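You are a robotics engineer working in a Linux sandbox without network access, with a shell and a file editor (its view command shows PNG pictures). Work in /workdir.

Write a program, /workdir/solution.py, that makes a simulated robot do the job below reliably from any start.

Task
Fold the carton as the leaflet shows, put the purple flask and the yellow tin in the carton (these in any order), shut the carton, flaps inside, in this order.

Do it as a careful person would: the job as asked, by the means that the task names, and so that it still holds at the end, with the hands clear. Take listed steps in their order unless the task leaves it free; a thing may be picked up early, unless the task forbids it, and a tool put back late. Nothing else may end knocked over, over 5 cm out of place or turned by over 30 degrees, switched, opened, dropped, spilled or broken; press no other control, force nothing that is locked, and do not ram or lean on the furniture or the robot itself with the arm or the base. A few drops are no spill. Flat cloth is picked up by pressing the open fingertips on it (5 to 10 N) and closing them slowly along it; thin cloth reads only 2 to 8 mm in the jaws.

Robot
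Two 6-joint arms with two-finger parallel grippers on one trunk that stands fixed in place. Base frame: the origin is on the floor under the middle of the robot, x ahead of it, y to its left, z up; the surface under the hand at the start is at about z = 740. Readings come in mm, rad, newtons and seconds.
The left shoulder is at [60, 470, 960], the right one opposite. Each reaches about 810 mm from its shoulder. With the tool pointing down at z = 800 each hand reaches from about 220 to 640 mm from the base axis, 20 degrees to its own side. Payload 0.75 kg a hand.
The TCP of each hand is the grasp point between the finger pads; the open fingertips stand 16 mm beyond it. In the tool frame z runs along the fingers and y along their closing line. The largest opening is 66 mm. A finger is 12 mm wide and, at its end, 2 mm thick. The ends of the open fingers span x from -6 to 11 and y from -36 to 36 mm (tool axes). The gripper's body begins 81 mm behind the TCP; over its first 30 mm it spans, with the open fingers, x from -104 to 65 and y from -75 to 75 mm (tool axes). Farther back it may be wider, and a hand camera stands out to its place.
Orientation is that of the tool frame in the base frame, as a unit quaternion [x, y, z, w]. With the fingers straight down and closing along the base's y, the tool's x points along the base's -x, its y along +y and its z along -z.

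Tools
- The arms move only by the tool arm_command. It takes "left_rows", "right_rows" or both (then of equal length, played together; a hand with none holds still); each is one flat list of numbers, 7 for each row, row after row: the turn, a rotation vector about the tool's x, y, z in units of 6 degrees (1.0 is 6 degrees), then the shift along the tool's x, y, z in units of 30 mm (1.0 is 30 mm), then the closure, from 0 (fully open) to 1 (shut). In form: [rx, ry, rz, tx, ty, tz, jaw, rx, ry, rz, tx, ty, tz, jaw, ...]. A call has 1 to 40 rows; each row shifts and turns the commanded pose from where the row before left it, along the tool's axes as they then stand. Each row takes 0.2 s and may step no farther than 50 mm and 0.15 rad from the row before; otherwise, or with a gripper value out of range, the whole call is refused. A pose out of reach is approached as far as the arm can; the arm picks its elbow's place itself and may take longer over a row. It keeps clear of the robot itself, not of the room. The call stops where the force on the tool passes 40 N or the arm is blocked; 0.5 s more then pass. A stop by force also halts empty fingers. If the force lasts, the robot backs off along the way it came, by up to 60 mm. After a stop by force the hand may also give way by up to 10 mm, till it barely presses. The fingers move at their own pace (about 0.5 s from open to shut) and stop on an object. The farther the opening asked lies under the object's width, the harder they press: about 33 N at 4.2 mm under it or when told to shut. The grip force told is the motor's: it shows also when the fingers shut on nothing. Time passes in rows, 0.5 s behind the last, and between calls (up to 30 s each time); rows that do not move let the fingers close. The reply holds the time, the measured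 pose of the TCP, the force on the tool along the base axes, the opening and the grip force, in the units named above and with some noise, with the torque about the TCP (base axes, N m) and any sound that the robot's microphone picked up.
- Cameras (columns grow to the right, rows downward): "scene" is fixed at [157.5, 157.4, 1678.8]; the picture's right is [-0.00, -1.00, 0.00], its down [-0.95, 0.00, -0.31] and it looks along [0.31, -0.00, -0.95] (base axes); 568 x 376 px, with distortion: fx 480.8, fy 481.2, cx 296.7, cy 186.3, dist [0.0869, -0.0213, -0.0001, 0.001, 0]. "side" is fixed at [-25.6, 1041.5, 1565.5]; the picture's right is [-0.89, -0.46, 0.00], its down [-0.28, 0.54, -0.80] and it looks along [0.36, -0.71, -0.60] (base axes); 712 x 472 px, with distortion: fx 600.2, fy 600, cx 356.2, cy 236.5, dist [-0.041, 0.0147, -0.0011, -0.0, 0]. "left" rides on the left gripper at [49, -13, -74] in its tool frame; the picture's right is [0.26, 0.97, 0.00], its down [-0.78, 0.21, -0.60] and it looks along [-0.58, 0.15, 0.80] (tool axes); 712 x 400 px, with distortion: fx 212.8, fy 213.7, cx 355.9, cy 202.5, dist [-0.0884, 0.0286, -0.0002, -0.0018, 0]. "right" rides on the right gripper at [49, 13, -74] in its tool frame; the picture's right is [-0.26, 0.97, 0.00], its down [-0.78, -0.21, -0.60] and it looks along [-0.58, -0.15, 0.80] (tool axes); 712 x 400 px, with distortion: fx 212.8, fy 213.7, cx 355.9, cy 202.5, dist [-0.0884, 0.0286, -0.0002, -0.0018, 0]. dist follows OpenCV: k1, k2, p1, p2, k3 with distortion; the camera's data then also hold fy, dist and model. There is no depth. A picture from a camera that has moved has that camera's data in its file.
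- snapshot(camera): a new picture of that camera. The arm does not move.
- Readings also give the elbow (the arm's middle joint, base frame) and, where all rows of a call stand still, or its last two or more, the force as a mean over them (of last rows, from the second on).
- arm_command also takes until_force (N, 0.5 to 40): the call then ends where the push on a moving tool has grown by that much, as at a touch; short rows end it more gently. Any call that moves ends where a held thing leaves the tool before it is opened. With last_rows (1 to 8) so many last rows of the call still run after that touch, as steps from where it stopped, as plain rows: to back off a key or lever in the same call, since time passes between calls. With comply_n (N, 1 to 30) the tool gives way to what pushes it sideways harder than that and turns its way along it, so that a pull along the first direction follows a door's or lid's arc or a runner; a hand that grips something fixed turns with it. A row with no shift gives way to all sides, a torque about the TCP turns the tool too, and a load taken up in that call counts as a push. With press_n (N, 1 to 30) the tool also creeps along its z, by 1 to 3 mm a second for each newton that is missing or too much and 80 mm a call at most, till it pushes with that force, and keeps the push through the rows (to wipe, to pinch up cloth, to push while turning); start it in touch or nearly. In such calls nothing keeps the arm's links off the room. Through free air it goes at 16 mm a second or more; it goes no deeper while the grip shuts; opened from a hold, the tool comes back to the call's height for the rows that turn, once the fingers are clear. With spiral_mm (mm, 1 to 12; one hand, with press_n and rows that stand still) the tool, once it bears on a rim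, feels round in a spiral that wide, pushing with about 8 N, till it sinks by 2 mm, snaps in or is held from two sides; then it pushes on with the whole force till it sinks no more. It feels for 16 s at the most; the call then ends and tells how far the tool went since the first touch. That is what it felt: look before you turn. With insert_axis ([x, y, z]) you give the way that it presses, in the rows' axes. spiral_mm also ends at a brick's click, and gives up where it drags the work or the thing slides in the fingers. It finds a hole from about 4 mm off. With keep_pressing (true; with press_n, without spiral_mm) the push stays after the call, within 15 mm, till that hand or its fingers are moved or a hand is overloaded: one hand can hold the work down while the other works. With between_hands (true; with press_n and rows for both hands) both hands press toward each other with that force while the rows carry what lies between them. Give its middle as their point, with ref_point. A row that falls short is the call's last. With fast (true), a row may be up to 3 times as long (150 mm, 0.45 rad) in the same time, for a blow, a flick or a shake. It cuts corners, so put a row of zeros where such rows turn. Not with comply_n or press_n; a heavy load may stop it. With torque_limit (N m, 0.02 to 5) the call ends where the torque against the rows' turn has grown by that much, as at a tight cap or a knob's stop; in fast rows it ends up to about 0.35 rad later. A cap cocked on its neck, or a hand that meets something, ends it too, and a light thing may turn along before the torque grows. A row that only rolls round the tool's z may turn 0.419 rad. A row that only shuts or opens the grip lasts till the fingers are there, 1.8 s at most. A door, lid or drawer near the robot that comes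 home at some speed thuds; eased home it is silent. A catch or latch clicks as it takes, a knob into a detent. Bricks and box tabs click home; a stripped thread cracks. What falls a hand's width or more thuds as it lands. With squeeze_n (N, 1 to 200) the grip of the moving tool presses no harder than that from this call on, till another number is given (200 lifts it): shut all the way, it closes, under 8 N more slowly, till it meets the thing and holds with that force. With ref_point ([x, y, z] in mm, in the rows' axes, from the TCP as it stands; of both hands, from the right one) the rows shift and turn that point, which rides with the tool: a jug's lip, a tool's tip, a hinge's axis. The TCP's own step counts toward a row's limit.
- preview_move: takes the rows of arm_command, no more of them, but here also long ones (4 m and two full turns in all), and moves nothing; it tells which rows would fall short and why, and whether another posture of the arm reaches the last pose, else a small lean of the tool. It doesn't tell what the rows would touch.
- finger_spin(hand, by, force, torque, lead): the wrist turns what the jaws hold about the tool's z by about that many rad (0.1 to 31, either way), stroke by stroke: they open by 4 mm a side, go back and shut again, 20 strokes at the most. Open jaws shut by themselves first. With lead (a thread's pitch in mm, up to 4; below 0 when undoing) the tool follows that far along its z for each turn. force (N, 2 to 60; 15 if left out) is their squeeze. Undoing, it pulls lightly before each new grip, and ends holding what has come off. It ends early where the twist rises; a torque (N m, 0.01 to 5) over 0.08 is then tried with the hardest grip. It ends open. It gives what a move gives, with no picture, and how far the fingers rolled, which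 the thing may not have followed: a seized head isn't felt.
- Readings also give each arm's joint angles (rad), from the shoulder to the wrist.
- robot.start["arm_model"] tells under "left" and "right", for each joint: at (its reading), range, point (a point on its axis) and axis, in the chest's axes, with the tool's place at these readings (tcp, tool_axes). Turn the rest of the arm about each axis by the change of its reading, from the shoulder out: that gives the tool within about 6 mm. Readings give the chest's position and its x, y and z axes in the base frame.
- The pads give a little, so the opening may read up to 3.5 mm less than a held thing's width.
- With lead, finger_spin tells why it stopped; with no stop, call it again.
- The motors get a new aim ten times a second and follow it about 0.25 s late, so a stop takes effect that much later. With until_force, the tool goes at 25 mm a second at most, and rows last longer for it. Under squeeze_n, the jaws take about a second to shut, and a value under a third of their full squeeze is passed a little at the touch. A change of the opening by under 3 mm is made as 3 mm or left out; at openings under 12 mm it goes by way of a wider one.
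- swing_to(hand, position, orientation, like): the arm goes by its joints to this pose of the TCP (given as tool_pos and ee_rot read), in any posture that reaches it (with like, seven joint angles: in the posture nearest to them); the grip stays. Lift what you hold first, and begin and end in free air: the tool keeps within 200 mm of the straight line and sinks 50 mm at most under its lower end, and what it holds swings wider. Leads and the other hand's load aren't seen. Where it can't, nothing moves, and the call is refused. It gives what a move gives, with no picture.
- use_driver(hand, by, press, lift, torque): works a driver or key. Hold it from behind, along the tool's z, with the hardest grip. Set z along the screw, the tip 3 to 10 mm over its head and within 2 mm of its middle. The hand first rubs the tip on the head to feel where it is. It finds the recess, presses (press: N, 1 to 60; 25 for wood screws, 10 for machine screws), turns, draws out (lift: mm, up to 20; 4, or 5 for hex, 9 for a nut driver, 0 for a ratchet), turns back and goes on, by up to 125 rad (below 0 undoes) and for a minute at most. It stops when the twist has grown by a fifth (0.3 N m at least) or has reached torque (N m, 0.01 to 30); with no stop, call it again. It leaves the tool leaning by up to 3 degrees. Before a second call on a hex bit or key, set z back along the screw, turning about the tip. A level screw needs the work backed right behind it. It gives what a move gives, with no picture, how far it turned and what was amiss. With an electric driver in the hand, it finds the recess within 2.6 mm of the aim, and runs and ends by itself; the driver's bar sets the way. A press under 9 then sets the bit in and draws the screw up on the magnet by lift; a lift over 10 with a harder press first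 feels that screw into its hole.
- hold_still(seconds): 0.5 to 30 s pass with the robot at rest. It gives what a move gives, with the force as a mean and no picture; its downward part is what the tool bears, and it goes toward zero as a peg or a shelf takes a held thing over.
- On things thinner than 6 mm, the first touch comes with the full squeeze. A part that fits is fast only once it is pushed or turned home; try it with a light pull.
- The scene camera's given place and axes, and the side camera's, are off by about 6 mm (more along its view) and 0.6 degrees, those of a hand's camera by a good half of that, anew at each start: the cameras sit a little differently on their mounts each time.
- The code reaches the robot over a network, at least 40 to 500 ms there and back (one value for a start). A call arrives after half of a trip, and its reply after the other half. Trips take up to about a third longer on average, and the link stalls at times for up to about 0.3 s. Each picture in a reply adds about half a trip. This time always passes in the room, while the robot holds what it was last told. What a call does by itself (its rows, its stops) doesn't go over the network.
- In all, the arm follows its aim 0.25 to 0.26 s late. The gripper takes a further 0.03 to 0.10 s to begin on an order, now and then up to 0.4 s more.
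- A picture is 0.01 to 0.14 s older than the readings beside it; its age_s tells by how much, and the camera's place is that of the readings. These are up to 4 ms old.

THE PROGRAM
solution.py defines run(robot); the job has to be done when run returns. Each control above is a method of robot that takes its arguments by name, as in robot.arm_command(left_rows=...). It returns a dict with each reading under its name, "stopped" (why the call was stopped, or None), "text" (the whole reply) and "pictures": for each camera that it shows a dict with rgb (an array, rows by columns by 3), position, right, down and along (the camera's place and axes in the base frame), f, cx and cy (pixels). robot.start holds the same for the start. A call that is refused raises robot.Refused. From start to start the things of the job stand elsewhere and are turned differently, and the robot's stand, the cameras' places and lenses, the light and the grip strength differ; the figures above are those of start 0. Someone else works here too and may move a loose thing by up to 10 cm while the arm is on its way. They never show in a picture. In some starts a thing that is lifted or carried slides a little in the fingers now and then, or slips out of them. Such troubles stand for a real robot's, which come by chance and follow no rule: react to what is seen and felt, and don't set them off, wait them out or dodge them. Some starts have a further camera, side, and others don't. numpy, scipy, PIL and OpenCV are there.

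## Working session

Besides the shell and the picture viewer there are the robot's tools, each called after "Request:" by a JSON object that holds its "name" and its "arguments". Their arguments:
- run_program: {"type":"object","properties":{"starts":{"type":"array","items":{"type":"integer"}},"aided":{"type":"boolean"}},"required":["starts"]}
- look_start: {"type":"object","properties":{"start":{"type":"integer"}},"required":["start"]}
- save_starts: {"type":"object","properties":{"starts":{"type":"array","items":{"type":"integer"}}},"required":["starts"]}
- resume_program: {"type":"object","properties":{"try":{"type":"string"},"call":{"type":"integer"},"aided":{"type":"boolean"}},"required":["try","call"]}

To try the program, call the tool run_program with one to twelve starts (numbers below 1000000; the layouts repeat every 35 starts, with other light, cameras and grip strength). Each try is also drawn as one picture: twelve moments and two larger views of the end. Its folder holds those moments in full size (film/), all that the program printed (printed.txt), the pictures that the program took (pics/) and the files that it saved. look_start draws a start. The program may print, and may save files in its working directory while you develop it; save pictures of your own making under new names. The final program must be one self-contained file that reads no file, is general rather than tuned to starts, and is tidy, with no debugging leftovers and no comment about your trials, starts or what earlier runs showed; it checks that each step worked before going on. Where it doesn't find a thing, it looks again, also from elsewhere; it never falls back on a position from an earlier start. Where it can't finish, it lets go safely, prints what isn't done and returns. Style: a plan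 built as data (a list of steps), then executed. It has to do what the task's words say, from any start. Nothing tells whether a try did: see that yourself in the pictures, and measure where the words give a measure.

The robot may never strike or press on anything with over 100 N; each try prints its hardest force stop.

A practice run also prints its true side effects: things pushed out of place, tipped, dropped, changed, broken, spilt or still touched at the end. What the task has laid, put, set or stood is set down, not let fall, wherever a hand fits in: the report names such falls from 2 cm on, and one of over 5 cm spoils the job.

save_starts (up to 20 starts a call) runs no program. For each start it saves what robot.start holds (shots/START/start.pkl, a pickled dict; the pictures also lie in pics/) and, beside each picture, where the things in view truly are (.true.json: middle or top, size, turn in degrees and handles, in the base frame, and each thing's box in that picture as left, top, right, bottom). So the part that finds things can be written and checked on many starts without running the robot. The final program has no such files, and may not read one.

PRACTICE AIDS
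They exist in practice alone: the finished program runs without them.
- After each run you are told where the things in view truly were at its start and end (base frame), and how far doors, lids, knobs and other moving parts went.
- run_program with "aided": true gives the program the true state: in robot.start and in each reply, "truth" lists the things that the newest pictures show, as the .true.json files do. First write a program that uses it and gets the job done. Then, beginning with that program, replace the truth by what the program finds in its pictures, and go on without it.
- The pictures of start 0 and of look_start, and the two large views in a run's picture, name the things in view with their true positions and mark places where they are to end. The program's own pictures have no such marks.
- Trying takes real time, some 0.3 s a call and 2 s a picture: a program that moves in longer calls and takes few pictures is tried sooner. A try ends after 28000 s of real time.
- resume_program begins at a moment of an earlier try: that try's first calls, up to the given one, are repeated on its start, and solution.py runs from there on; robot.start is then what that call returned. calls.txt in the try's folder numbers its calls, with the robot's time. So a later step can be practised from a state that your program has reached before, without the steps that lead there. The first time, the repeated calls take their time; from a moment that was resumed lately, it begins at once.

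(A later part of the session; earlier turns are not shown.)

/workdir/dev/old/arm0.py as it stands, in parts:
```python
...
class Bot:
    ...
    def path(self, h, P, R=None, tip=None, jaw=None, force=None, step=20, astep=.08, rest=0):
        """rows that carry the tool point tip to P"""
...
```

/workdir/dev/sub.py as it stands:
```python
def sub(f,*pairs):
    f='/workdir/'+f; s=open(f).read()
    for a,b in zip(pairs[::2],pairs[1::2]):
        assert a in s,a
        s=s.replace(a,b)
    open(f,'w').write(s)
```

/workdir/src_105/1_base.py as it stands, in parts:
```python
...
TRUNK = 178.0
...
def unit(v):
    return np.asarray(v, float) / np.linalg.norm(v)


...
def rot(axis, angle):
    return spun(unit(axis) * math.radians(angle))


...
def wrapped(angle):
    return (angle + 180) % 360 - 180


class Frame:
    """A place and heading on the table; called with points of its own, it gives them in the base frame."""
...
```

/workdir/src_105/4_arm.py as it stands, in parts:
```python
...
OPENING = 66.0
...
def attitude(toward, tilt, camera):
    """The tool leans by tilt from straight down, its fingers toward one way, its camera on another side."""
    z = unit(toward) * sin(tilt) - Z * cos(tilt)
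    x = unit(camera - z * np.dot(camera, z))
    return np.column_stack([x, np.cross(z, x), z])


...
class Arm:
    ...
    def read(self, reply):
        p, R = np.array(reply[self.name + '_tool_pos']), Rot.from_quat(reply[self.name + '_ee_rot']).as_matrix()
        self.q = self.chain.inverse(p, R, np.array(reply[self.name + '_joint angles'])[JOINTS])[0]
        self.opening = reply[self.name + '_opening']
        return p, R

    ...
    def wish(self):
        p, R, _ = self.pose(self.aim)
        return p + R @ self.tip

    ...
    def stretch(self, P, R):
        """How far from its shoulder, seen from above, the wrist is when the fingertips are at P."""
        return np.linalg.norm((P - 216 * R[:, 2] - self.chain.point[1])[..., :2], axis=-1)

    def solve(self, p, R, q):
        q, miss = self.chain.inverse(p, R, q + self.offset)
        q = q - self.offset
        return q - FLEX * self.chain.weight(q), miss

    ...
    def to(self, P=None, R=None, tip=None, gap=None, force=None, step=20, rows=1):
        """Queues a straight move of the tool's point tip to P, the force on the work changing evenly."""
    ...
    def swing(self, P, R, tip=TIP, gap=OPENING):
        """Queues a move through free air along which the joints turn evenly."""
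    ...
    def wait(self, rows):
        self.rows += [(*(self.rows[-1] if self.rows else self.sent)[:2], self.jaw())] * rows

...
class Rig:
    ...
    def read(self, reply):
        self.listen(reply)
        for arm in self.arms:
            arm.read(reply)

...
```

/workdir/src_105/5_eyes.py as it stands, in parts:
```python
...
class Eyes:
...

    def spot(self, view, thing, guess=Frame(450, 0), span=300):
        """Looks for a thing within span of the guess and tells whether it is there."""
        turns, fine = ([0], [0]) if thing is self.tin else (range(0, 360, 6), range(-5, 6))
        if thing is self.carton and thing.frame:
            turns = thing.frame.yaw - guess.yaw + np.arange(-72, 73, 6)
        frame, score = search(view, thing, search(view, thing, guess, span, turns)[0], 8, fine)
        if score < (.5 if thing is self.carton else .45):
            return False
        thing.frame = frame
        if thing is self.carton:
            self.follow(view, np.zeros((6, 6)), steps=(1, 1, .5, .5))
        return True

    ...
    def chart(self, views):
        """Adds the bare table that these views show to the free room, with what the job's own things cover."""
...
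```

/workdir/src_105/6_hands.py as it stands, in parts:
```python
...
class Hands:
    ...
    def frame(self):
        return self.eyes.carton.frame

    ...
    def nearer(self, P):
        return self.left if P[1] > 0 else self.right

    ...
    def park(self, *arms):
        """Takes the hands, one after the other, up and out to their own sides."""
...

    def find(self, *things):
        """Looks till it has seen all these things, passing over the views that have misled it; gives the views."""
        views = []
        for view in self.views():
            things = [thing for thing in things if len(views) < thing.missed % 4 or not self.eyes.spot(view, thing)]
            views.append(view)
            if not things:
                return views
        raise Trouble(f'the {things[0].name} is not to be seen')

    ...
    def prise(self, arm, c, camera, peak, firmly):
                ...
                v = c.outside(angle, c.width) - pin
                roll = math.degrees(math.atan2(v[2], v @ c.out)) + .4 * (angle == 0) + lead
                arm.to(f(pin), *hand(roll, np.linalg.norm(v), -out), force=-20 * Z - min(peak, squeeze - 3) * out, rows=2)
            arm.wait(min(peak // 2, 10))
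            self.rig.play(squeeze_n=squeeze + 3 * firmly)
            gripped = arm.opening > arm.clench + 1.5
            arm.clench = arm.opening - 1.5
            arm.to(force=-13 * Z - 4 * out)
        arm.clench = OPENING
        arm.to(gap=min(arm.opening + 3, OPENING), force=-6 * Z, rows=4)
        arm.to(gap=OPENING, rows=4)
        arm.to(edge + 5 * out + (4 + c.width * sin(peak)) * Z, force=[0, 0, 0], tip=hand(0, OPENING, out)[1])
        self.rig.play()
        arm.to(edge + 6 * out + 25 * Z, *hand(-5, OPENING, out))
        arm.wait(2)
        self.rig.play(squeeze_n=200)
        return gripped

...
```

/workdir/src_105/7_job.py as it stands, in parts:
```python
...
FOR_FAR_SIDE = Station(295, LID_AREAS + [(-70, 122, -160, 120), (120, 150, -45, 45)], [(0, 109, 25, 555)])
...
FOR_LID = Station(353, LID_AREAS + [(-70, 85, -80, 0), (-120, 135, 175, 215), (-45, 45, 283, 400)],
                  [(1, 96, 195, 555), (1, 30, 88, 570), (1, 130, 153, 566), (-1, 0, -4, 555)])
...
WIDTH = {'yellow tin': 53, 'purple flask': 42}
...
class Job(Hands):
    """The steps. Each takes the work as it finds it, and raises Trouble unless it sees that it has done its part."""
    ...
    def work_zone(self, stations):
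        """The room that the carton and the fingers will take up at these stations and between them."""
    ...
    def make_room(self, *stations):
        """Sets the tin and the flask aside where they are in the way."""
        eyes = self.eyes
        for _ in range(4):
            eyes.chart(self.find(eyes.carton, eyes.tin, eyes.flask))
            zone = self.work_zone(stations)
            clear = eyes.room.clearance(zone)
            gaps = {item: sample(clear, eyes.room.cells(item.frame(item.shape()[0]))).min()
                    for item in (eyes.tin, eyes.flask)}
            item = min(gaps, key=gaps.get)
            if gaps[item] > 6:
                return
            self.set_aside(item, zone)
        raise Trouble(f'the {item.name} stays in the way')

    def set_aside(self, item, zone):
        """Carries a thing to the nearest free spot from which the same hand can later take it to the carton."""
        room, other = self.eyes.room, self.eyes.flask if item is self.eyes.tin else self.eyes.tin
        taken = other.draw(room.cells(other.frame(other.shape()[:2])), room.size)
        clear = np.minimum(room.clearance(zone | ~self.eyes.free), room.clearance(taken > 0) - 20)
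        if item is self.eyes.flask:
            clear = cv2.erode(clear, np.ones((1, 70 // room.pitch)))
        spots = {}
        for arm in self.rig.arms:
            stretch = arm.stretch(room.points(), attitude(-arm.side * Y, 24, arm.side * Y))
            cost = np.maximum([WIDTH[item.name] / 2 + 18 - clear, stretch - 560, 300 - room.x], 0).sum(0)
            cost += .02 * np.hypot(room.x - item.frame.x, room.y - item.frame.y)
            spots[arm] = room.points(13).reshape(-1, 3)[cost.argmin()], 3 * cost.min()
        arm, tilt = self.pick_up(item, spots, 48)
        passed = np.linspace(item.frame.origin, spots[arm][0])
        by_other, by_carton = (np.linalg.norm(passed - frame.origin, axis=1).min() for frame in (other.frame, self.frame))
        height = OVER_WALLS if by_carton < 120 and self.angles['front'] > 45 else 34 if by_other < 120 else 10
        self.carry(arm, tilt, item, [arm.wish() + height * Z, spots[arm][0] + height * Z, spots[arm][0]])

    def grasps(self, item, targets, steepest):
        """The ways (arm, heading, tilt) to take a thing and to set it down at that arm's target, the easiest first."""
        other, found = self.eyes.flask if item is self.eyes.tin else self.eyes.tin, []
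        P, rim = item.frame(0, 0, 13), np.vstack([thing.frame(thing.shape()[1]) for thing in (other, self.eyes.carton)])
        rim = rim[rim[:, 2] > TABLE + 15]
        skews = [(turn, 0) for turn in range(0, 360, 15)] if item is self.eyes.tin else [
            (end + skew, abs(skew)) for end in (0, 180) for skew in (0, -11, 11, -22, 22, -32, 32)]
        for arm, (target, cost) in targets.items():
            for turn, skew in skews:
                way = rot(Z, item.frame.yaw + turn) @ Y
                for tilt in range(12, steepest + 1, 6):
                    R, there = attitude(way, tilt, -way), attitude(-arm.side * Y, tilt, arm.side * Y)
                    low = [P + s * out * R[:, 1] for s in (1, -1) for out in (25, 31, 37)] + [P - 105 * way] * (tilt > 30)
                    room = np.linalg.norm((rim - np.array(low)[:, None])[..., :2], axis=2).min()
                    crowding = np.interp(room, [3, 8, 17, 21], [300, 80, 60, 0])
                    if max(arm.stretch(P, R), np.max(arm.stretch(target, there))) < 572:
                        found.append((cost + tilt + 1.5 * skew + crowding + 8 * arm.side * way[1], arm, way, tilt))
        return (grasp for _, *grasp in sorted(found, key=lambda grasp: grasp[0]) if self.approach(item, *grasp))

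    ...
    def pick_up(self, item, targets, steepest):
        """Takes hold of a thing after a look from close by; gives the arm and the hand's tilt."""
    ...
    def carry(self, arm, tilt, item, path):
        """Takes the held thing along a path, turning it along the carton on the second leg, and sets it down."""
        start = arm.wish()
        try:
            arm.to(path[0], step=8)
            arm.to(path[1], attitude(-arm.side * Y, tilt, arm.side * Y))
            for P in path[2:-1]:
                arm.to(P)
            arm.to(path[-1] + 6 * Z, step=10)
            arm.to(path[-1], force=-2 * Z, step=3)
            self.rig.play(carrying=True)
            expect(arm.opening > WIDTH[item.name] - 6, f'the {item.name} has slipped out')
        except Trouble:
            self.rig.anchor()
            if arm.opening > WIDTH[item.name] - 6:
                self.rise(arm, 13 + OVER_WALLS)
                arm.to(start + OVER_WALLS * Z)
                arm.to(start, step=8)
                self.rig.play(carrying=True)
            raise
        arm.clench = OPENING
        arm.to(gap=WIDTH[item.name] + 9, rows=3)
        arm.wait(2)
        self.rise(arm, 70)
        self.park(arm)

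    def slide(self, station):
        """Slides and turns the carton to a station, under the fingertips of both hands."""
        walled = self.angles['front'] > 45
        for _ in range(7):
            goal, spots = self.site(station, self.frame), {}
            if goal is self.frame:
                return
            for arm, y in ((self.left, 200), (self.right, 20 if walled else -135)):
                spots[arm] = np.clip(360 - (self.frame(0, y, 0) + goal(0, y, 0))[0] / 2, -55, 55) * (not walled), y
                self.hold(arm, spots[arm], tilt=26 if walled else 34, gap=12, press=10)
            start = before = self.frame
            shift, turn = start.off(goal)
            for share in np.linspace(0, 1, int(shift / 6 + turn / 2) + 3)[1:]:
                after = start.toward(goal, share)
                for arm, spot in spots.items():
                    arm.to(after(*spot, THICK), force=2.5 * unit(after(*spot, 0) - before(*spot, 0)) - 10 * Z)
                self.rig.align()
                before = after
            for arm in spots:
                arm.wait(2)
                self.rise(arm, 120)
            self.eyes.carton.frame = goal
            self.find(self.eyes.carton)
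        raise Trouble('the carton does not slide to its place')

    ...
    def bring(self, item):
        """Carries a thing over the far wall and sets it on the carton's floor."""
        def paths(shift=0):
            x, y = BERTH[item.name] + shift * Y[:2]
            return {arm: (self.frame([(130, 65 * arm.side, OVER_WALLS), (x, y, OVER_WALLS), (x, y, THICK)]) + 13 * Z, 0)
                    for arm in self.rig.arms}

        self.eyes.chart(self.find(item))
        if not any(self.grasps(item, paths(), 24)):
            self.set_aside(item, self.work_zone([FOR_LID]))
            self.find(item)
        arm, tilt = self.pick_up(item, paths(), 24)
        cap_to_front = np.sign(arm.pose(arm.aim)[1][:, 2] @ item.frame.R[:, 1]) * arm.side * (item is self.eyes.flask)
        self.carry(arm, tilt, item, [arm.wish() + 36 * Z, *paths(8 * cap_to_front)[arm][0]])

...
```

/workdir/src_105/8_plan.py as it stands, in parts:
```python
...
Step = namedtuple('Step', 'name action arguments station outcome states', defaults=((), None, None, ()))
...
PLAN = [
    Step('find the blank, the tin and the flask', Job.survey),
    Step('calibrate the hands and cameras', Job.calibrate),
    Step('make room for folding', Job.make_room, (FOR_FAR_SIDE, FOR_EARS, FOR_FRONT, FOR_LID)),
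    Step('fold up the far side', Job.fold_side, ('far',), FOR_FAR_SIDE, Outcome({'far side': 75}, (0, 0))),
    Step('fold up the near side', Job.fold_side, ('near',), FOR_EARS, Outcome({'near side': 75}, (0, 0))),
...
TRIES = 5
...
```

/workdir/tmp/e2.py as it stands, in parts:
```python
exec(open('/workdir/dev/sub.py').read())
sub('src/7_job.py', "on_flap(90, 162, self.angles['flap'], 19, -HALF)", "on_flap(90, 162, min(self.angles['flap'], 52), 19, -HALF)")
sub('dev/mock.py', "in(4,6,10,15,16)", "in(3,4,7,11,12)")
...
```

View /workdir/tmp/s.png

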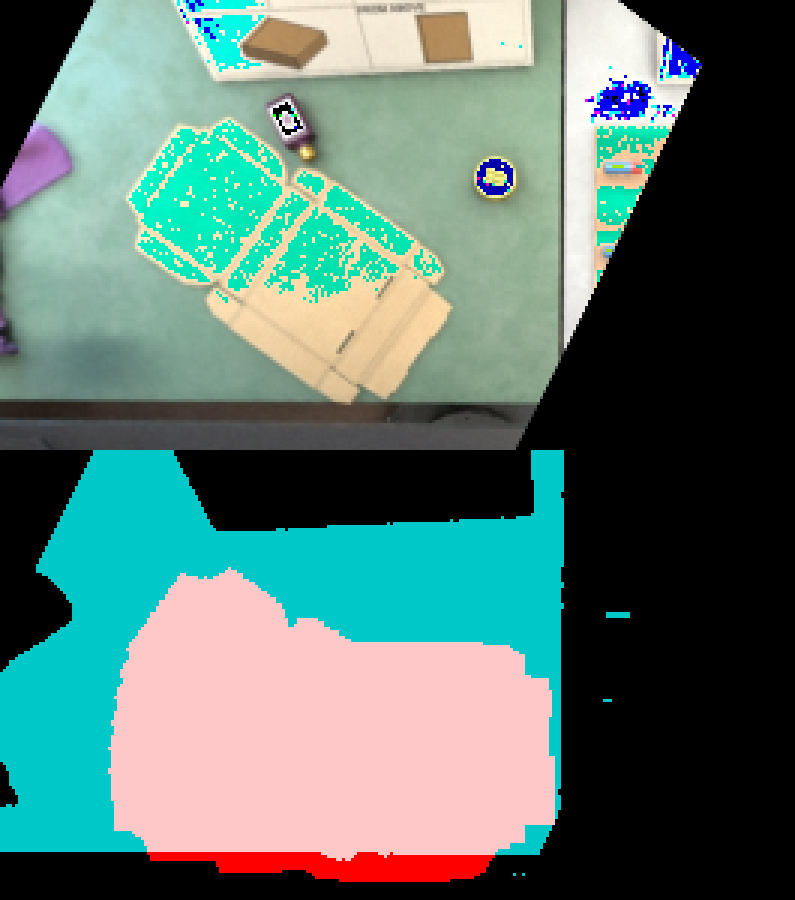

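```bash
cd /workdir; cat > dev/e1.py <<'E'
exec(open('/workdir/dev/sub.py').read())
sub('src/5_eyes.py', '''    def spot(self, view, thing, guess=Frame(450, 0), span=300):
        """Looks for a thing within span of the guess and tells whether it is there."""
''', '''    def spot(self, view, thing, guess, span):
        """Looks for a thing within span of the guess and tells whether it is there."""
''')
sub('src/6_hands.py', '''            things = [thing for thing in things if len(views) < thing.missed % 4 or not self.eyes.spot(view, thing)]
''', '''            things = [thing for thing in things
                      if len(views) < thing.missed % 4 or not self.eyes.spot(view, thing, *self.haunt(thing))]
''', '''    def find(self, *things):
''', '''    def haunt(self, thing):
        """Where to look for a thing: in the middle of the table, as far out as it lay last, and wider after trouble."""
        y = thing.frame.y if thing.frame else 0
        return Frame(450, y - np.clip(y, -170, 170)), 300 + 30 * self.tried

    def find(self, *things):
''')
sub('src/7_job.py', '''        arm, tilt = self.pick_up(item, spots, 48)
''', '''        if not any(self.grasps(item, spots, 48)):
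            return self.draw_near(item)
        arm, tilt = self.pick_up(item, spots, 48)
''', '''    def grasps(self, item, targets, steepest):
''', '''    def draw_near(self, item):
        """Drags a thing for which there is no grasp some way toward the nearer shoulder, under two fingertips."""
        top = item.frame(0, 0, 26)
        arm = self.nearer(top)
        way = unit((top - arm.chain.point[1]) * [1, 1, 0])

        def pose(back, height=0):
            P = top - back * way + height * Z
            return P, attitude(way, arm.lean(P, way, 50), -way)

        arm.swing(*pose(30, 100), [8, 0, 16], 14)
        arm.to(*pose(0, 12))
        arm.to(*pose(0), step=4)
        arm.to(force=-8 * Z)
        for back in range(0, 51, 10):
            arm.to(*pose(back), force=-8 * Z - 3 * way, step=5)
        arm.wait(2)
        self.park(arm)

    def grasps(self, item, targets, steepest):
''', '''        """Takes the held thing along a path, turning it along the carton on the second leg, and sets it down."""
        start = arm.wish()
        try:
            arm.to(path[0], step=8)
            arm.to(path[1], attitude(-arm.side * Y, tilt, arm.side * Y))
            for P in path[2:-1]:
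''', '''        """Takes the held thing along a path, turning it along the carton on the second leg, and sets it down."""
        start, way = arm.wish(), arm.pose(arm.aim)[1][:, 2] * [1, 1, 0]
        turn = wrapped(-90 * arm.side - math.degrees(math.atan2(way[1], way[0])))
        try:
            arm.to(path[0], step=8)
            for share in np.linspace(.1, 1, 10):
                P, heading = path[0] + share * (path[1] - path[0]), rot(Z, share * turn) @ way
                lean = arm.lean(P, heading, tilt)
                arm.to(P + (tilt - lean) * Z, attitude(heading, lean, -heading))
            arm.to(path[1], attitude(heading, tilt, -heading))
            for P in path[2:-1]:
''', '''        arm.clench = OPENING
        arm.to(gap=WIDTH[item.name] + 9, rows=3)
''', '''        arm.clench, item.frame = OPENING, Frame(*path[-1][:2])
        arm.to(gap=WIDTH[item.name] + 9, rows=3)
''', '''            for arm, y in ((self.left, 200), (self.right, 20 if walled else -135)):
                spots[arm] = np.clip(360 - (self.frame(0, y, 0) + goal(0, y, 0))[0] / 2, -55, 55) * (not walled), y
''', '''            for arm, ys in ((self.left, (200, 165, 130, 95)), (self.right, (20,) if walled else (-135, -100, -65))):
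                choice = [(np.clip(360 - (self.frame(0, y, 0) + goal(0, y, 0))[0] / 2, -55, 55) * (not walled), y) for y in ys]
                spots[arm] = max(choice, key=lambda spot: min(self.frame(*spot, 0)[0], TRUNK + 92 + 5 * self.tried))
''', '''        self.eyes.chart(self.find(item))
        if not any(self.grasps(item, paths(), 24)):
            self.set_aside(item, self.work_zone([FOR_LID]))
            self.find(item)
''', '''        for _ in range(4):
            self.eyes.chart(self.find(item))
            if any(self.grasps(item, paths(), 24)):
                break
            self.set_aside(item, self.work_zone([FOR_LID]))
''')
sub('src/4_arm.py', '''    def solve(self, p, R, q):
''', '''    def lean(self, P, way, most):
        """A tilt toward way that reaches P and is no steeper than it need be, lest the wrist come straight."""
        return min(range(12, most + 1), key=lambda tilt: max(self.stretch(P, attitude(way, tilt, -way)), 565) + abs(tilt - 24) / 20)

    def solve(self, p, R, q):
''')
E
python3 dev/e1.py; cat dev/kit.py | head -120; awk 'length>125{print FILENAME":"FNR": "length}' src/*.py
```

```text
# ================================================================ development only
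import pickle, glob, time, traceback, os
if RESUME and '_' not in RESUME[0]: RESUME = (RESUME[0] + '_' + os.getcwd().split('_')[-1], *RESUME[1:])
NAMES = {'right side': 'far side', 'left side': 'near side', 'right front ear': 'far front ear', 'left front ear': 'near front ear', 'right back ear': 'far back ear', 'left back ear': 'near back ear', 'front wall': 'front', 'wall top': 'top', 'inner wall': 'inner', 'back wall': 'back', 'lid': 'lid', 'right lid wing': 'far wing', 'left lid wing': 'near wing', 'lid flap': 'flap'}
def ab(n): return ''.join(w[0] for w in n.split()[:-1]) + n.split()[-1]
def fmt(v, d=1): return '(' + ' '.join('%.*f' % (d, x) for x in v) + ')'
def ff(f): return '(%.1f %.1f %.1f)' % (f.x, f.y, f.yaw)
LOG = open('log.txt', 'w', buffering=1)
def log(*a): print(SPY.n, '%.0fs' % SPY.clock, *a, file=LOG)
class Spy:
    def __init__(s, robot):
        s.robot, s.n, s.truth, s.Refused, s.start, s.peak, s.clock, s.shown, s.views = robot, 0, {}, robot.Refused, robot.start, 0, 0, {}, []
        s.note(robot.start)
    def note(s, r):
        for t in r.get('truth') or []: s.truth[NAMES.get(t['name'][7:], t['name'])] = dict(t, n=s.n)
    def __getattr__(s, name):
        def call(**kw):
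            try: r = getattr(s.robot, name)(**kw)
            except s.Refused as e: s.n += 1; log('   ! refused', name, str(e)[:200]); raise
            s.n += 1; s.note(r)
            if name == 'snapshot': s.picture = r['pictures'][kw['camera']]; s.camera = kw['camera']
            else:
                s.clock = r['clock']; s.peak = max(s.peak, *[np.linalg.norm(r[h + '_wrist_force']) for h in HANDS])
                for l in r.get('text', '').split('\n'):
                    if l and not l.startswith(('left_', 'right_', 'chest', 'clock', 'stops so far')) and 'joints allow' not in l: log('   !', name, l[:200])
            return r
        return call
    def frame(s, name='carton'):
        t = s.truth.get(name); return t and Frame(*t['centre'][:2], t['yaw'])
    def changes(s):
        out = []
        for k, t in s.truth.items():
            v = (t['now'],) if k in NAMES.values() else (*t['centre'], t['yaw'], t['tilt']) if k in ('carton', 'yellow tin', 'purple flask') else None
            if v and np.abs(np.array(v) - s.shown.get(k, 0)).max() > 1.5: s.shown[k] = np.array(v); out.append(ab(k) + '=' + ','.join('%.0f' % x for x in v))
        return ' '.join(out)
def felt(a):
    _, R, J, _ = a.chain.forward(a.q); J = (J[:3] + np.cross(J[3:].T, R @ a.tip).T) / 1000; d = np.array([.3, .7, .5, .15, .2, .1])
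    return np.linalg.lstsq(J.T / d[:, None], (STIFF * (a.aim - a.q) + a.load) / d, rcond=None)[0]
def wrap(cls, name):
    def deco(fn):
        old = getattr(cls, name); setattr(cls, name, lambda *a, **k: fn(old, *a, **k))
    return deco
@wrap(Rig, 'play')
def _(old, rig, **k):
    moving = [a for a in rig.arms if a.rows]
    try: old(rig, **k)
    finally:
        f = JOB.frame or Frame(0, 0); s = ''
        for a in moving:
            p, R, _ = a.pose(a.q); P = p + R @ (a.tip * [1, a.opening / max(a.gap, 1), 1])
            if P[2] < TABLE + 200: s += f"{a.name[0]}{fmt(f.local(P), 0)} e{fmt((P - a.wish()) @ f.R, 0)} F{fmt(felt(a) @ f.R, 0)} o{a.opening:.1f}/{min(a.gap, a.clench):.0f} "
        c = SPY.changes()
        if (s or c) and STEP != 1: log(' ', s, c, 'PEAK%.0f' % SPY.peak * int(SPY.peak > 30)); SPY.peak = 0
@wrap(Rig, 'pause')
def _(old, rig, t):
    old(rig, t); log('  held', SPY.changes())
def note_view(eyes, view, arm=None):
    SPY.views.append(dict(n=SPY.n, step=STEP, camera=SPY.camera, picture={k: v for k, v in SPY.picture.items() if k != 'rgb'}, pose=(view.p, view.R), q=arm and arm.q, offset=arm and arm.offset, mount=arm and arm.mount, opening=arm and arm.opening,
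        frames={t.name: t.frame and (t.frame.x, t.frame.y, t.frame.yaw) for t in (eyes.carton, eyes.tin, eyes.flask)}, angles=dict(eyes.carton.angles), truth=dict(SPY.truth), measured=[]))
    return view
@wrap(Eyes, 'hand_view')
def _(old, eyes, arm): return note_view(eyes, old(eyes, arm), arm)
@wrap(Eyes, 'fixed_view')
def _(old, eyes, *a): return note_view(eyes, old(eyes, *a))
def against(thing):
    t = SPY.frame(thing.name); f = thing.frame
    if t and thing.name == 'purple flask': t = Frame(*t(0, -12, 0)[:2], t.yaw)
    return ff(f) + (' err' + fmt((f.x - t.x, f.y - t.y, wrapped(f.yaw - t.yaw) * (thing.name != 'yellow tin'))) if t else '')
@wrap(Eyes, 'follow')
def _(old, eyes, view, doubt, unsure=(), **k):
    r = old(eyes, view, doubt, unsure, **k); SPY.views[-1].update(unsure=unsure, fit=r and dict(frame=(r.frame.x, r.frame.y, r.frame.yaw), twist=r.twist))
    log('  look', SPY.camera, against(eyes.carton), r and f'{r.agreed}/{r.denied} tw{fmt(r.twist[:3])}'); return r
@wrap(Eyes, 'spot')
def _(old, eyes, view, thing, *a):
    r = old(eyes, view, thing, *a); log('  spot', SPY.camera, thing.name, against(thing) if r else 'NOT SEEN'); return r
@wrap(Eyes, 'sight')
def _(old, eyes, arm):
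    r = old(eyes, arm)
    if not r: log('  no sighting')
    return r
@wrap(Eyes, 'measure')
def _(old, eyes, view, name, **k):
    r = old(eyes, view, name, **k); t = SPY.truth.get(name); SPY.views[-1]['measured'].append(name)
    log('  measure', name, r, t and ('true %.0f' % t['now'] + '?' * (t['n'] != SPY.n)))
    if TRUE_ANGLES and t: r = eyes.carton.angles[name] = t['now']
    return r
_calibrate = calibrate
def calibrate(arms, sightings, guess):
    f = _calibrate(arms, sightings, guess); log('  calibrated', ff(f), ff(SPY.frame()), *[fmt(np.degrees(a.offset)) + fmt(a.mount[0] - a.given_mount[0]) for a in arms]); return f
def checkpoint(job, k):
    e = job.eyes; SPY.views and pickle.dump(SPY.views, open('views.pkl', 'wb'))
    pickle.dump(dict(n=SPY.n, truth=SPY.truth, arms=[{k: v for k, v in a.__dict__.items() if k != 'chain'} for a in job.rig.arms], twists=e.twists, free=e.free, angles=e.carton.angles, clicks=job.rig.clicks,
        frames=[t.frame and (t.frame.x, t.frame.y, t.frame.yaw) for t in (e.carton, e.tin, e.flask)]), open(f'state{k}.pkl', 'wb'))
def restore(job, folder, k):
    st = pickle.load(open(f'{folder}/state{k}.pkl', 'rb')); e = job.eyes; SPY.n, SPY.truth = st['n'], st['truth']
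    for a, d in zip(job.rig.arms, st['arms']): a.__dict__.update(d)
    e.free, job.rig.clicks = st['free'], st['clicks']; e.twists.update(st.get('twists') or {'scene': st['twist']}); e.carton.angles.update(st['angles'])
    for t, f in zip((e.carton, e.tin, e.flask), st['frames']): t.frame = f and Frame(*f)
_print = print
def print(*a, **k):
    if 'file' not in k: log('  >>', *a)
    _print(*a, **k)
def run(robot):
    global SPY, JOB, STEP
    SPY = Spy(robot); first = 0
    if RESUME: SPY.start = pickle.load(open(f'/workdir/runs/{RESUME[0]}/start.pkl', 'rb'))
    pickle.dump(SPY.start, open('start.pkl', 'wb'))
    JOB = job = Job(SPY)
    if RESUME: restore(job, '/workdir/runs/' + RESUME[0], RESUME[1]); first = RESUME[-1]
    if type(robot).__name__ == 'Mock': robot.attach(globals())
    try:
        for STEP, step in list(enumerate(PLAN))[first:LAST + 1]:
            checkpoint(job, STEP); log('STEP', STEP, step.name)
            if not attempt(job, step): print('FAILED', STEP, step.name); break
        else: STEP += 1; checkpoint(job, STEP); print('ok to', STEP)
        if type(robot).__name__ != 'Mock': job.park(*job.rig.arms); job.eyes.fixed_view('scene')
        SPY.shown = {}; print('END', SPY.changes())
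    except Exception: log(traceback.format_exc()); raise
src/4_arm.py:118: 132
src/7_job.py:256: 127
```

```bash
cd /workdir; cat > dev/e2.py <<'E'
exec(open('/workdir/dev/sub.py').read())
sub('src/4_arm.py', '''        return min(range(12, most + 1), key=lambda tilt: max(self.stretch(P, attitude(way, tilt, -way)), 565) + abs(tilt - 24) / 20)
''', '''        return min(range(12, most + 1),
                   key=lambda tilt: max(self.stretch(P, attitude(way, tilt, -way)), 565) + abs(tilt - 24) / 20)
''')
sub('src/7_job.py', '''                choice = [(np.clip(360 - (self.frame(0, y, 0) + goal(0, y, 0))[0] / 2, -55, 55) * (not walled), y) for y in ys]
''', '''                choice = [(np.clip(360 - (self.frame(0, y, 0) + goal(0, y, 0))[0] / 2, -55, 55) * (not walled), y)
                          for y in ys]
''')
E
python3 dev/e2.py; cat > dev/x_far.py <<'E'
def _test(job):
    e = job.eyes
    if os.getcwd().endswith('21'):
        job.make_room(FOR_FAR_SIDE); job.slide(FOR_FAR_SIDE); return
    e.chart(job.find(e.carton, e.tin, e.flask))
    if os.getcwd().endswith('27'):
        job.draw_near(e.flask); job.find(e.flask)
        job.draw_near(e.tin); job.find(e.tin, e.flask)
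    else:
        job.grasps = lambda item, targets, steepest: Job.grasps(job, item, {job.left: targets[job.left]}, steepest)
    job.set_aside(e.flask, job.work_zone([FOR_LID])); job.find(e.flask)
PLAN[2] = Step('test', _test); TRIES = 1
E
dev/b.sh 2 False None dev/x_far.py
```

```text
(no output)
```

Request:
{"name": "run_program", "arguments": {"starts": [27,22,21], "aided": true}}

```text
start 27: the program ran to its end; ended at 177 s after 67 calls; force stops 0; side effects: none; picture: runs/107_start27/film.png
truly, at the start (base frame, mm): carton middle [398.0, -33.0, 741.0], turned -11.0 degrees; purple flask middle [621.0, 75.0, 753.0], turned 161.0 degrees; carton inside top [398.0, -32.0, 743.0], turned -11.0 degrees; yellow tin middle [597.0, -105.0, 753.0], turned -85.0 degrees; carton inner wall middle [371.0, -168.0, 741.0], turned to 0.0 degrees (shut 90.0, open 0.0); carton wall top middle [375.0, -147.0, 741.0], turned to 0.0 degrees (shut 90.0, open 0.0); carton front wall middle [380.0, -125.0, 741.0], turned to -0.0 degrees (shut 90.0, open 0.0); carton right front ear middle [478.0, -145.0, 741.0], turned to 0.0 degrees (shut 90.0, open 0.0); carton left front ear middle [281.0, -106.0, 741.0], turned to 0.0 degrees (shut 90.0, open 0.0); large gear middle [325.0, -315.0, 752.0], turned 90.0 degrees; battery cell middle [450.0, -322.0, 752.0], turned -90.0 degrees; carton right side middle [497.0, -53.0, 741.0], turned to 0.0 degrees (shut 90.0, open 0.0); carton left side middle [299.0, -14.0, 741.0], turned to 0.0 degrees (shut 90.0, open 0.0); orange roller middle [422.0, -390.0, 755.0], turned 180.0 degrees; parts board middle [505.0, -350.0, 743.0], turned -90.0 degrees; purple t-shirt middle [484.0, 659.0, 758.0], its own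 corners (two of the hem, then the upper outer ends) [[267.0, 773.0, 742.0], [317.0, 477.0, 742.0], [582.0, 414.0, 743.0], [599.0, 803.0, 748.0]], the middle of its top edge [651.0, 667.0, 747.0], 34% lying open
truly, at the end (base frame, mm): carton middle [398.0, -33.0, 741.0], turned -11.0 degrees; purple flask middle [586.0, 170.0, 753.0], turned 172.0 degrees; carton inside top [398.0, -32.0, 743.0], turned -11.0 degrees; yellow tin middle [555.0, -134.0, 753.0], turned -85.0 degrees; brass pinion middle [325.0, -460.0, 750.0], turned 90.0 degrees; blue gear middle [325.0, -395.0, 750.0], turned 90.0 degrees; orange roller middle [422.0, -390.0, 755.0], turned 180.0 degrees; speed knob middle [325.0, -625.0, 750.0], turned 90.0 degrees; orange roller middle [476.0, -390.0, 755.0], turned 0.0 degrees; large gear middle [325.0, -315.0, 752.0], turned 90.0 degrees; turntable base middle [489.0, -545.0, 764.0], turned -90.0 degrees; battery cell middle [450.0, -322.0, 752.0], turned -90.0 degrees; orange roller middle [534.0, -390.0, 755.0], turned 180.0 degrees; parts board middle [505.0, -350.0, 743.0], turned -90.0 degrees; purple t-shirt middle [484.0, 659.0, 758.0], its own corners (two of the hem, then the upper outer ends) [[267.0, 773.0, 742.0], [317.0, 477.0, 742.0], [582.0, 414.0, 743.0], [599.0, 803.0, 748.0]], the middle of its top edge [651.0, 667.0, 747.0], 34% lying open; orange roller middle [590.0, -390.0, 755.0], turned 180.0 degrees
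truly, parts that move: carton inner wall turns from 90 (shut) to 0 (open) degrees: 0 at the start, 0 to 0 on the way, 0 at the end; carton wall top turns from 90 (shut) to 0 (open) degrees: 0 at the start, 0 to 0 on the way, 0 at the end; carton front wall turns from 90 (shut) to 0 (open) degrees: -0 at the start, -0 to -0 on the way, -0 at the end; carton right front ear turns from 90 (shut) to 0 (open) degrees: 0 at the start, 0 to 0 on the way, 0 at the end; carton left front ear turns from 90 (shut) to 0 (open) degrees: 0 at the start, 0 to 0 on the way, 0 at the end; carton right side turns from 90 (shut) to 0 (open) degrees: 0 at the start, 0 to 0 on the way, 0 at the end; carton left side turns from 90 (shut) to 0 (open) degrees: 0 at the start, 0 to 0 on the way, 0 at the end; carton back wall turns from 90 (shut) to 0 (open) degrees: -0 at the start, -0 to -0 on the way, -0 at the end
ok to 3
END carton=398,-33,741,-11,0 pflask=586,170,753,172,0 ytin=555,-134,753,-85,0

start 22: the program ran to its end; ended at 134 s after 62 calls; force stops 0; side effects: none; picture: runs/107_start22/film.png
truly, at the start (base frame, mm): carton middle [368.0, 192.0, 741.0], turned -8.0 degrees; purple flask middle [559.0, 49.0, 753.0], turned 135.0 degrees; carton inside top [368.0, 193.0, 743.0], turned -8.0 degrees; yellow tin middle [558.0, 272.0, 753.0], turned -43.0 degrees; turntable platter middle [440.0, -630.0, 756.0], turned 90.0 degrees; carton lid middle [393.0, 371.0, 741.0], turned to 0.0 degrees (shut 90.0, open 0.0); carton back wall middle [381.0, 284.0, 741.0], turned to -0.0 degrees (shut 90.0, open 0.0); carton right lid wing middle [484.0, 361.0, 741.0], turned to 0.0 degrees (shut 90.0, open 0.0); carton right back ear middle [480.0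, 269.0, 741.0], turned to 0.0 degrees (shut 90.0, open 0.0); carton left lid wing middle [303.0, 386.0, 741.0], turned to 0.0 degrees (shut 90.0, open 0.0); carton lid flap middle [405.0, 454.0, 741.0], turned to 0.0 degrees (shut 90.0, open 0.0); carton left back ear middle [282.0, 297.0, 741.0], turned to 0.0 degrees (shut 90.0, open 0.0); carton right side middle [468.0, 178.0, 741.0], turned to 0.0 degrees (shut 90.0, open 0.0); speed knob middle [275.0, -475.0, 750.0], turned 90.0 degrees; carton left side middle [268.0, 205.0, 741.0], turned to 0.0 degrees (shut 90.0, open 0.0); turntable base middle [439.0, -395.0, 764.0], turned -90.0 degrees
truly, at the end (base frame, mm): carton middle [368.0, 192.0, 741.0], turned -8.0 degrees; purple flask middle [533.0, 77.0, 753.0], turned 6.0 degrees; carton inside top [368.0, 193.0, 743.0], turned -8.0 degrees; yellow tin middle [558.0, 272.0, 753.0], turned -43.0 degrees; speed knob middle [275.0, -475.0, 750.0], turned 90.0 degrees; carton lid flap middle [405.0, 454.0, 741.0], turned to 0.0 degrees (shut 90.0, open 0.0); carton left lid wing middle [303.0, 386.0, 741.0], turned to 0.0 degrees (shut 90.0, open 0.0); carton lid middle [393.0, 371.0, 741.0], turned to 0.0 degrees (shut 90.0, open 0.0); turntable base middle [439.0, -395.0, 764.0], turned -90.0 degrees; brass pinion middle [275.0, -310.0, 750.0], turned 90.0 degrees; turntable platter middle [440.0, -630.0, 756.0], turned 90.0 degrees; carton left back ear middle [282.0, 297.0, 741.0], turned to 0.0 degrees (shut 90.0, open 0.0); carton right lid wing middle [484.0, 361.0, 741.0], turned to 0.0 degrees (shut 90.0, open 0.0); carton back wall middle [381.0, 284.0, 741.0], turned to -0.0 degrees (shut 90.0, open 0.0); orange roller middle [372.0, -240.0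, 755.0], turned 180.0 degrees; blue gear middle [275.0, -245.0, 750.0], turned 90.0 degrees
truly, parts that move: carton lid turns from 90 (shut) to 0 (open) degrees: 0 at the start, 0 to 0 on the way, 0 at the end; carton back wall turns from 90 (shut) to 0 (open) degrees: -0 at the start, -0 to -0 on the way, -0 at the end; carton right lid wing turns from 90 (shut) to 0 (open) degrees: 0 at the start, 0 to 0 on the way, 0 at the end; carton right back ear turns from 90 (shut) to 0 (open) degrees: 0 at the start, 0 to 0 on the way, 0 at the end; carton left lid wing turns from 90 (shut) to 0 (open) degrees: 0 at the start, 0 to 0 on the way, 0 at the end; carton lid flap turns from 90 (shut) to 0 (open) degrees: 0 at the start, 0 to 0 on the way, 0 at the end; carton left back ear turns from 90 (shut) to 0 (open) degrees: 0 at the start, 0 to 0 on the way, 0 at the end; carton right side turns from 90 (shut) to 0 (open) degrees: 0 at the start, 0 to 0 on the way, 0 at the end
ok to 3
END carton=368,192,741,-8,0 pflask=533,77,753,6,0 ytin=558,272,753,-43,0

start 21: the program ran to its end; ended at 155 s after 66 calls; force stops 0; side effects: none; picture: runs/107_start21/film.png
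truly, at the start (base frame, mm): carton middle [292.0, -5.0, 741.0], turned 27.0 degrees; purple flask middle [509.0, -1.0, 753.0], turned 18.0 degrees; carton inside top [292.0, -3.0, 743.0], turned 27.0 degrees; yellow tin middle [453.0, -151.0, 753.0], turned -66.0 degrees; carton right back ear middle [341.0, 123.0, 741.0], turned to 0.0 degrees (shut 90.0, open 0.0); carton right side middle [382.0, 40.0, 741.0], turned to 0.0 degrees (shut 90.0, open 0.0); carton back wall middle [251.0, 78.0, 741.0], turned to -0.0 degrees (shut 90.0, open 0.0); carton right lid wing middle [292.0, 200.0, 741.0], turned to 0.0 degrees (shut 90.0, open 0.0); carton left front ear middle [245.0, -134.0, 741.0], turned to 0.0 degrees (shut 90.0, open 0.0); carton front wall middle [334.0, -88.0, 741.0], turned to -0.0 degrees (shut 90.0, open 0.0); carton lid middle [211.0, 157.0, 741.0], turned to -0.0 degrees (shut 90.0, open 0.0); carton wall top middle [344.0, -108.0, 741.0], turned to 0.0 degrees (shut 90.0, open 0.0); carton left side middle [202.0, -50.0, 741.0], turned to 0.0 degrees (shut 90.0, open 0.0); carton inner wall middle [354.0, -128.0, 741.0], turned to 0.0 degrees (shut 90.0, open 0.0); carton right front ear middle [424.0, -44.0, 741.0], turned to 0.0 degrees (shut 90.0, open 0.0); carton left back ear middle [161.0, 33.0, 741.0], turned to 0.0 degrees (shut 90.0, open 0.0)
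truly, at the end (base frame, mm): carton middle [310.0, -43.0, 742.0], turned 1.0 degrees; purple flask middle [509.0, -1.0, 753.0], turned 18.0 degrees; carton inside top [310.0, -41.0, 743.0], turned 1.0 degrees; yellow tin middle [454.0, -151.0, 753.0], turned -66.0 degrees; orange roller middle [322.0, -390.0, 755.0], turned 180.0 degrees; orange roller middle [376.0, -390.0, 755.0], turned 0.0 degrees; turntable base middle [389.0, -545.0, 764.0], turned -90.0 degrees; brass pinion middle [225.0, -460.0, 750.0], turned 90.0 degrees; orange roller middle [434.0, -390.0, 755.0], turned 180.0 degrees; blue gear middle [225.0, -395.0, 750.0], turned 90.0 degrees; battery cell middle [350.0, -322.0, 752.0], turned -90.0 degrees; parts board middle [405.0, -350.0, 743.0], turned -90.0 degrees; orange roller middle [490.0, -390.0, 755.0], turned 180.0 degrees; purple t-shirt middle [384.0, 659.0, 758.0], its own corners (two of the hem, then the upper outer ends) [[167.0, 773.0, 742.0], [217.0, 477.0, 742.0], [482.0, 414.0, 743.0], [499.0, 803.0, 748.0]], the middle of its top edge [551.0, 667.0, 747.0], 34% lying open; large gear middle [225.0, -315.0, 752.0], turned 90.0 degrees; speed knob middle [225.0, -625.0, 750.0], turned 90.0 degrees
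truly, parts that move: carton right back ear turns from 90 (shut) to 0 (open) degrees: 0 at the start, 0 to 0.1 on the way, 0.1 at the end; carton right side turns from 90 (shut) to 0 (open) degrees: 0 at the start, 0 to 0.1 on the way, 0.1 at the end; carton back wall turns from 90 (shut) to 0 (open) degrees: -0 at the start, -0.1 to -0 on the way, -0.1 at the end; carton right lid wing turns from 90 (shut) to 0 (open) degrees: 0 at the start, 0 to 0.2 on the way, 0.2 at the end; carton left front ear turns from 90 (shut) to 0 (open) degrees: 0 at the start, 0 to 0 on the way, 0 at the end; carton front wall turns from 90 (shut) to 0 (open) degrees: -0 at the start, -0 to -0 on the way, -0 at the end; carton lid turns from 90 (shut) to 0 (open) degrees: -0 at the start, -0 to 0.1 on the way, 0 at the end; carton wall top turns from 90 (shut) to 0 (open) degrees: 0 at the start, -0.1 to 0 on the way, -0.1 at the end
ok to 3
END carton=310,-43,742,1,0 pflask=509,-1,753,18,0 ytin=454,-151,753,-66,0
```

```bash
cd /workdir; for s in 27 22 21; do echo == $s; sed -n '/STEP 2/,$p' runs/107_start$s/log.txt | cut -c1-170; done
```

```text
== 27
53 113s STEP 2 test
54 113s   look scene (396.7 -35.5 -11.3) err(-1.3 -2.5 -0.3) 285/0 tw(0.0 0.0 0.0)
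54 113s   spot scene carton (396.7 -35.5 -11.3) err(-1.3 -2.5 -0.3)
54 113s   spot scene yellow tin (595.0 -107.0 0.0) err(-2.0 -2.0 0.0)
54 113s   spot scene purple flask (625.0 82.0 158.0) err(0.1 -4.3 -3.0)
56 134s    pflask=579,103,753,160,0 
57 134s   spot scene purple flask (581.5 110.5 160.0) err(-1.6 -3.8 0.0)
59 150s    ytin=555,-134,753,-85,0 
60 150s   spot scene yellow tin (551.5 -135.5 0.0) err(-3.5 -1.5 0.0)
60 150s   spot scene purple flask (581.5 110.5 160.0) err(-1.6 -3.8 0.0)
61 157s   l(143 222 73) e(1 -0 -0) F(-1 0 1) o65.5/66   
62 157s   spot left purple flask (580.5 114.0 166.0) err(-2.6 -0.3 6.0)
63 162s   l(153 182 13) e(2 -0 0) F(-1 0 0) o43.5/0  pflask=584,91,753,179,0 
64 167s   l(143 261 13) e(2 1 -0) F(-2 -0 -1) o43.5/0  pflask=586,170,753,171,0 
66 175s   spot scene purple flask (587.5 177.5 170.0) err(-0.2 -4.4 -2.0)
66 175s   >> ok to 3
67 175s   >> END carton=398,-33,741,-11,0 pflask=586,170,753,172,0 ytin=555,-134,753,-85,0
== 22
53 100s STEP 2 test
54 100s   look scene (369.9 191.5 -7.8) err(1.9 -0.5 0.2) 286/0 tw(0.0 0.0 0.0)
54 100s   spot scene carton (369.9 191.5 -7.8) err(1.9 -0.5 0.2)
54 100s   spot scene yellow tin (560.5 273.0 0.0) err(2.5 1.0 0.0)
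54 100s   spot scene purple flask (569.5 58.0 135.0) err(2.0 0.5 0.0)
55 110s   l(163 -125 63) e(-0 0 -0) F(0 -0 -0) o65.9/66   
56 110s   spot left purple flask (573.0 61.5 128.0) err(5.5 4.0 -7.0)
57 115s   l(222 -102 15) e(3 -1 2) F(-2 1 0) o42.9/0  pflask=577,57,753,104,0 
59 125s   l(180 -84 16) e(2 0 3) F(1 -1 -5) o42.5/0  pflask=533,77,753,6,0 
61 133s   spot scene purple flask (536.5 67.0 6.0) err(2.2 1.9 0.0)
61 133s   >> ok to 3
62 133s   >> END carton=368,192,741,-8,0 pflask=533,77,753,6,0 ytin=558,272,753,-43,0
== 21
50 96s STEP 2 test
51 96s   look scene (296.7 -7.0 27.2) err(4.7 -2.0 0.2) 216/0 tw(0.0 0.0 0.0)
51 96s   spot scene carton (296.7 -7.0 27.2) err(4.7 -2.0 0.2)
51 96s   spot scene yellow tin (460.0 -150.5 0.0) err(7.0 0.5 0.0)
51 96s   spot scene purple flask (517.0 -9.5 15.0) err(4.3 2.9 -3.0)
52 105s   l(56 166 49) e(1 1 -1) F(-1 -1 1) o11.8/12   
53 105s   look left (296.4 -8.9 26.9) err(4.4 -3.9 -0.1) 55/0 tw(-0.3 0.4 -0.3)
54 112s   l(55 166 2) e(0 1 -1) F(-0 -1 -11) o11.8/12 r(28 -134 51) e(0 1 1) F(0 -0 0) o11.8/12   
55 112s   look right (295.3 -5.4 27.2) err(3.3 -0.4 0.2) 84/0 tw(0.8 -0.1 0.8)
57 129s    carton=311,-39,742,5,0 
58 129s   look scene (316.2 -40.9 5.3) err(5.2 -1.9 0.3) 273/1 tw(0.0 0.0 0.0)
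58 129s   spot scene carton (316.2 -40.9 5.3) err(5.2 -1.9 0.3)
59 134s   l(54 200 48) e(-1 0 -2) F(-2 3 5) o11.8/12   
60 134s   look left (315.6 -40.8 5.0) err(4.6 -1.8 0.0) 115/0 tw(0.6 0.1 -0.3)
61 141s   l(57 201 2) e(2 1 -1) F(-3 3 -5) o11.8/12 r(41 -134 50) e(-1 1 0) F(-1 -2 2) o11.8/12   
62 141s   look right (313.8 -39.2 5.2) err(2.8 -0.2 0.2) 121/0 tw(0.5 -0.0 0.8)
64 154s    carton=310,-43,742,1,0 
65 154s   look scene (314.8 -45.0 1.8) err(4.8 -2.0 0.8) 272/0 tw(0.0 0.0 0.0)
65 154s   spot scene carton (314.8 -45.0 1.8) err(4.8 -2.0 0.8)
65 154s   >> ok to 3
66 154s   >> END carton=310,-43,742,1,0 pflask=509,-1,753,18,0 ytin=454,-151,753,-66,0
```

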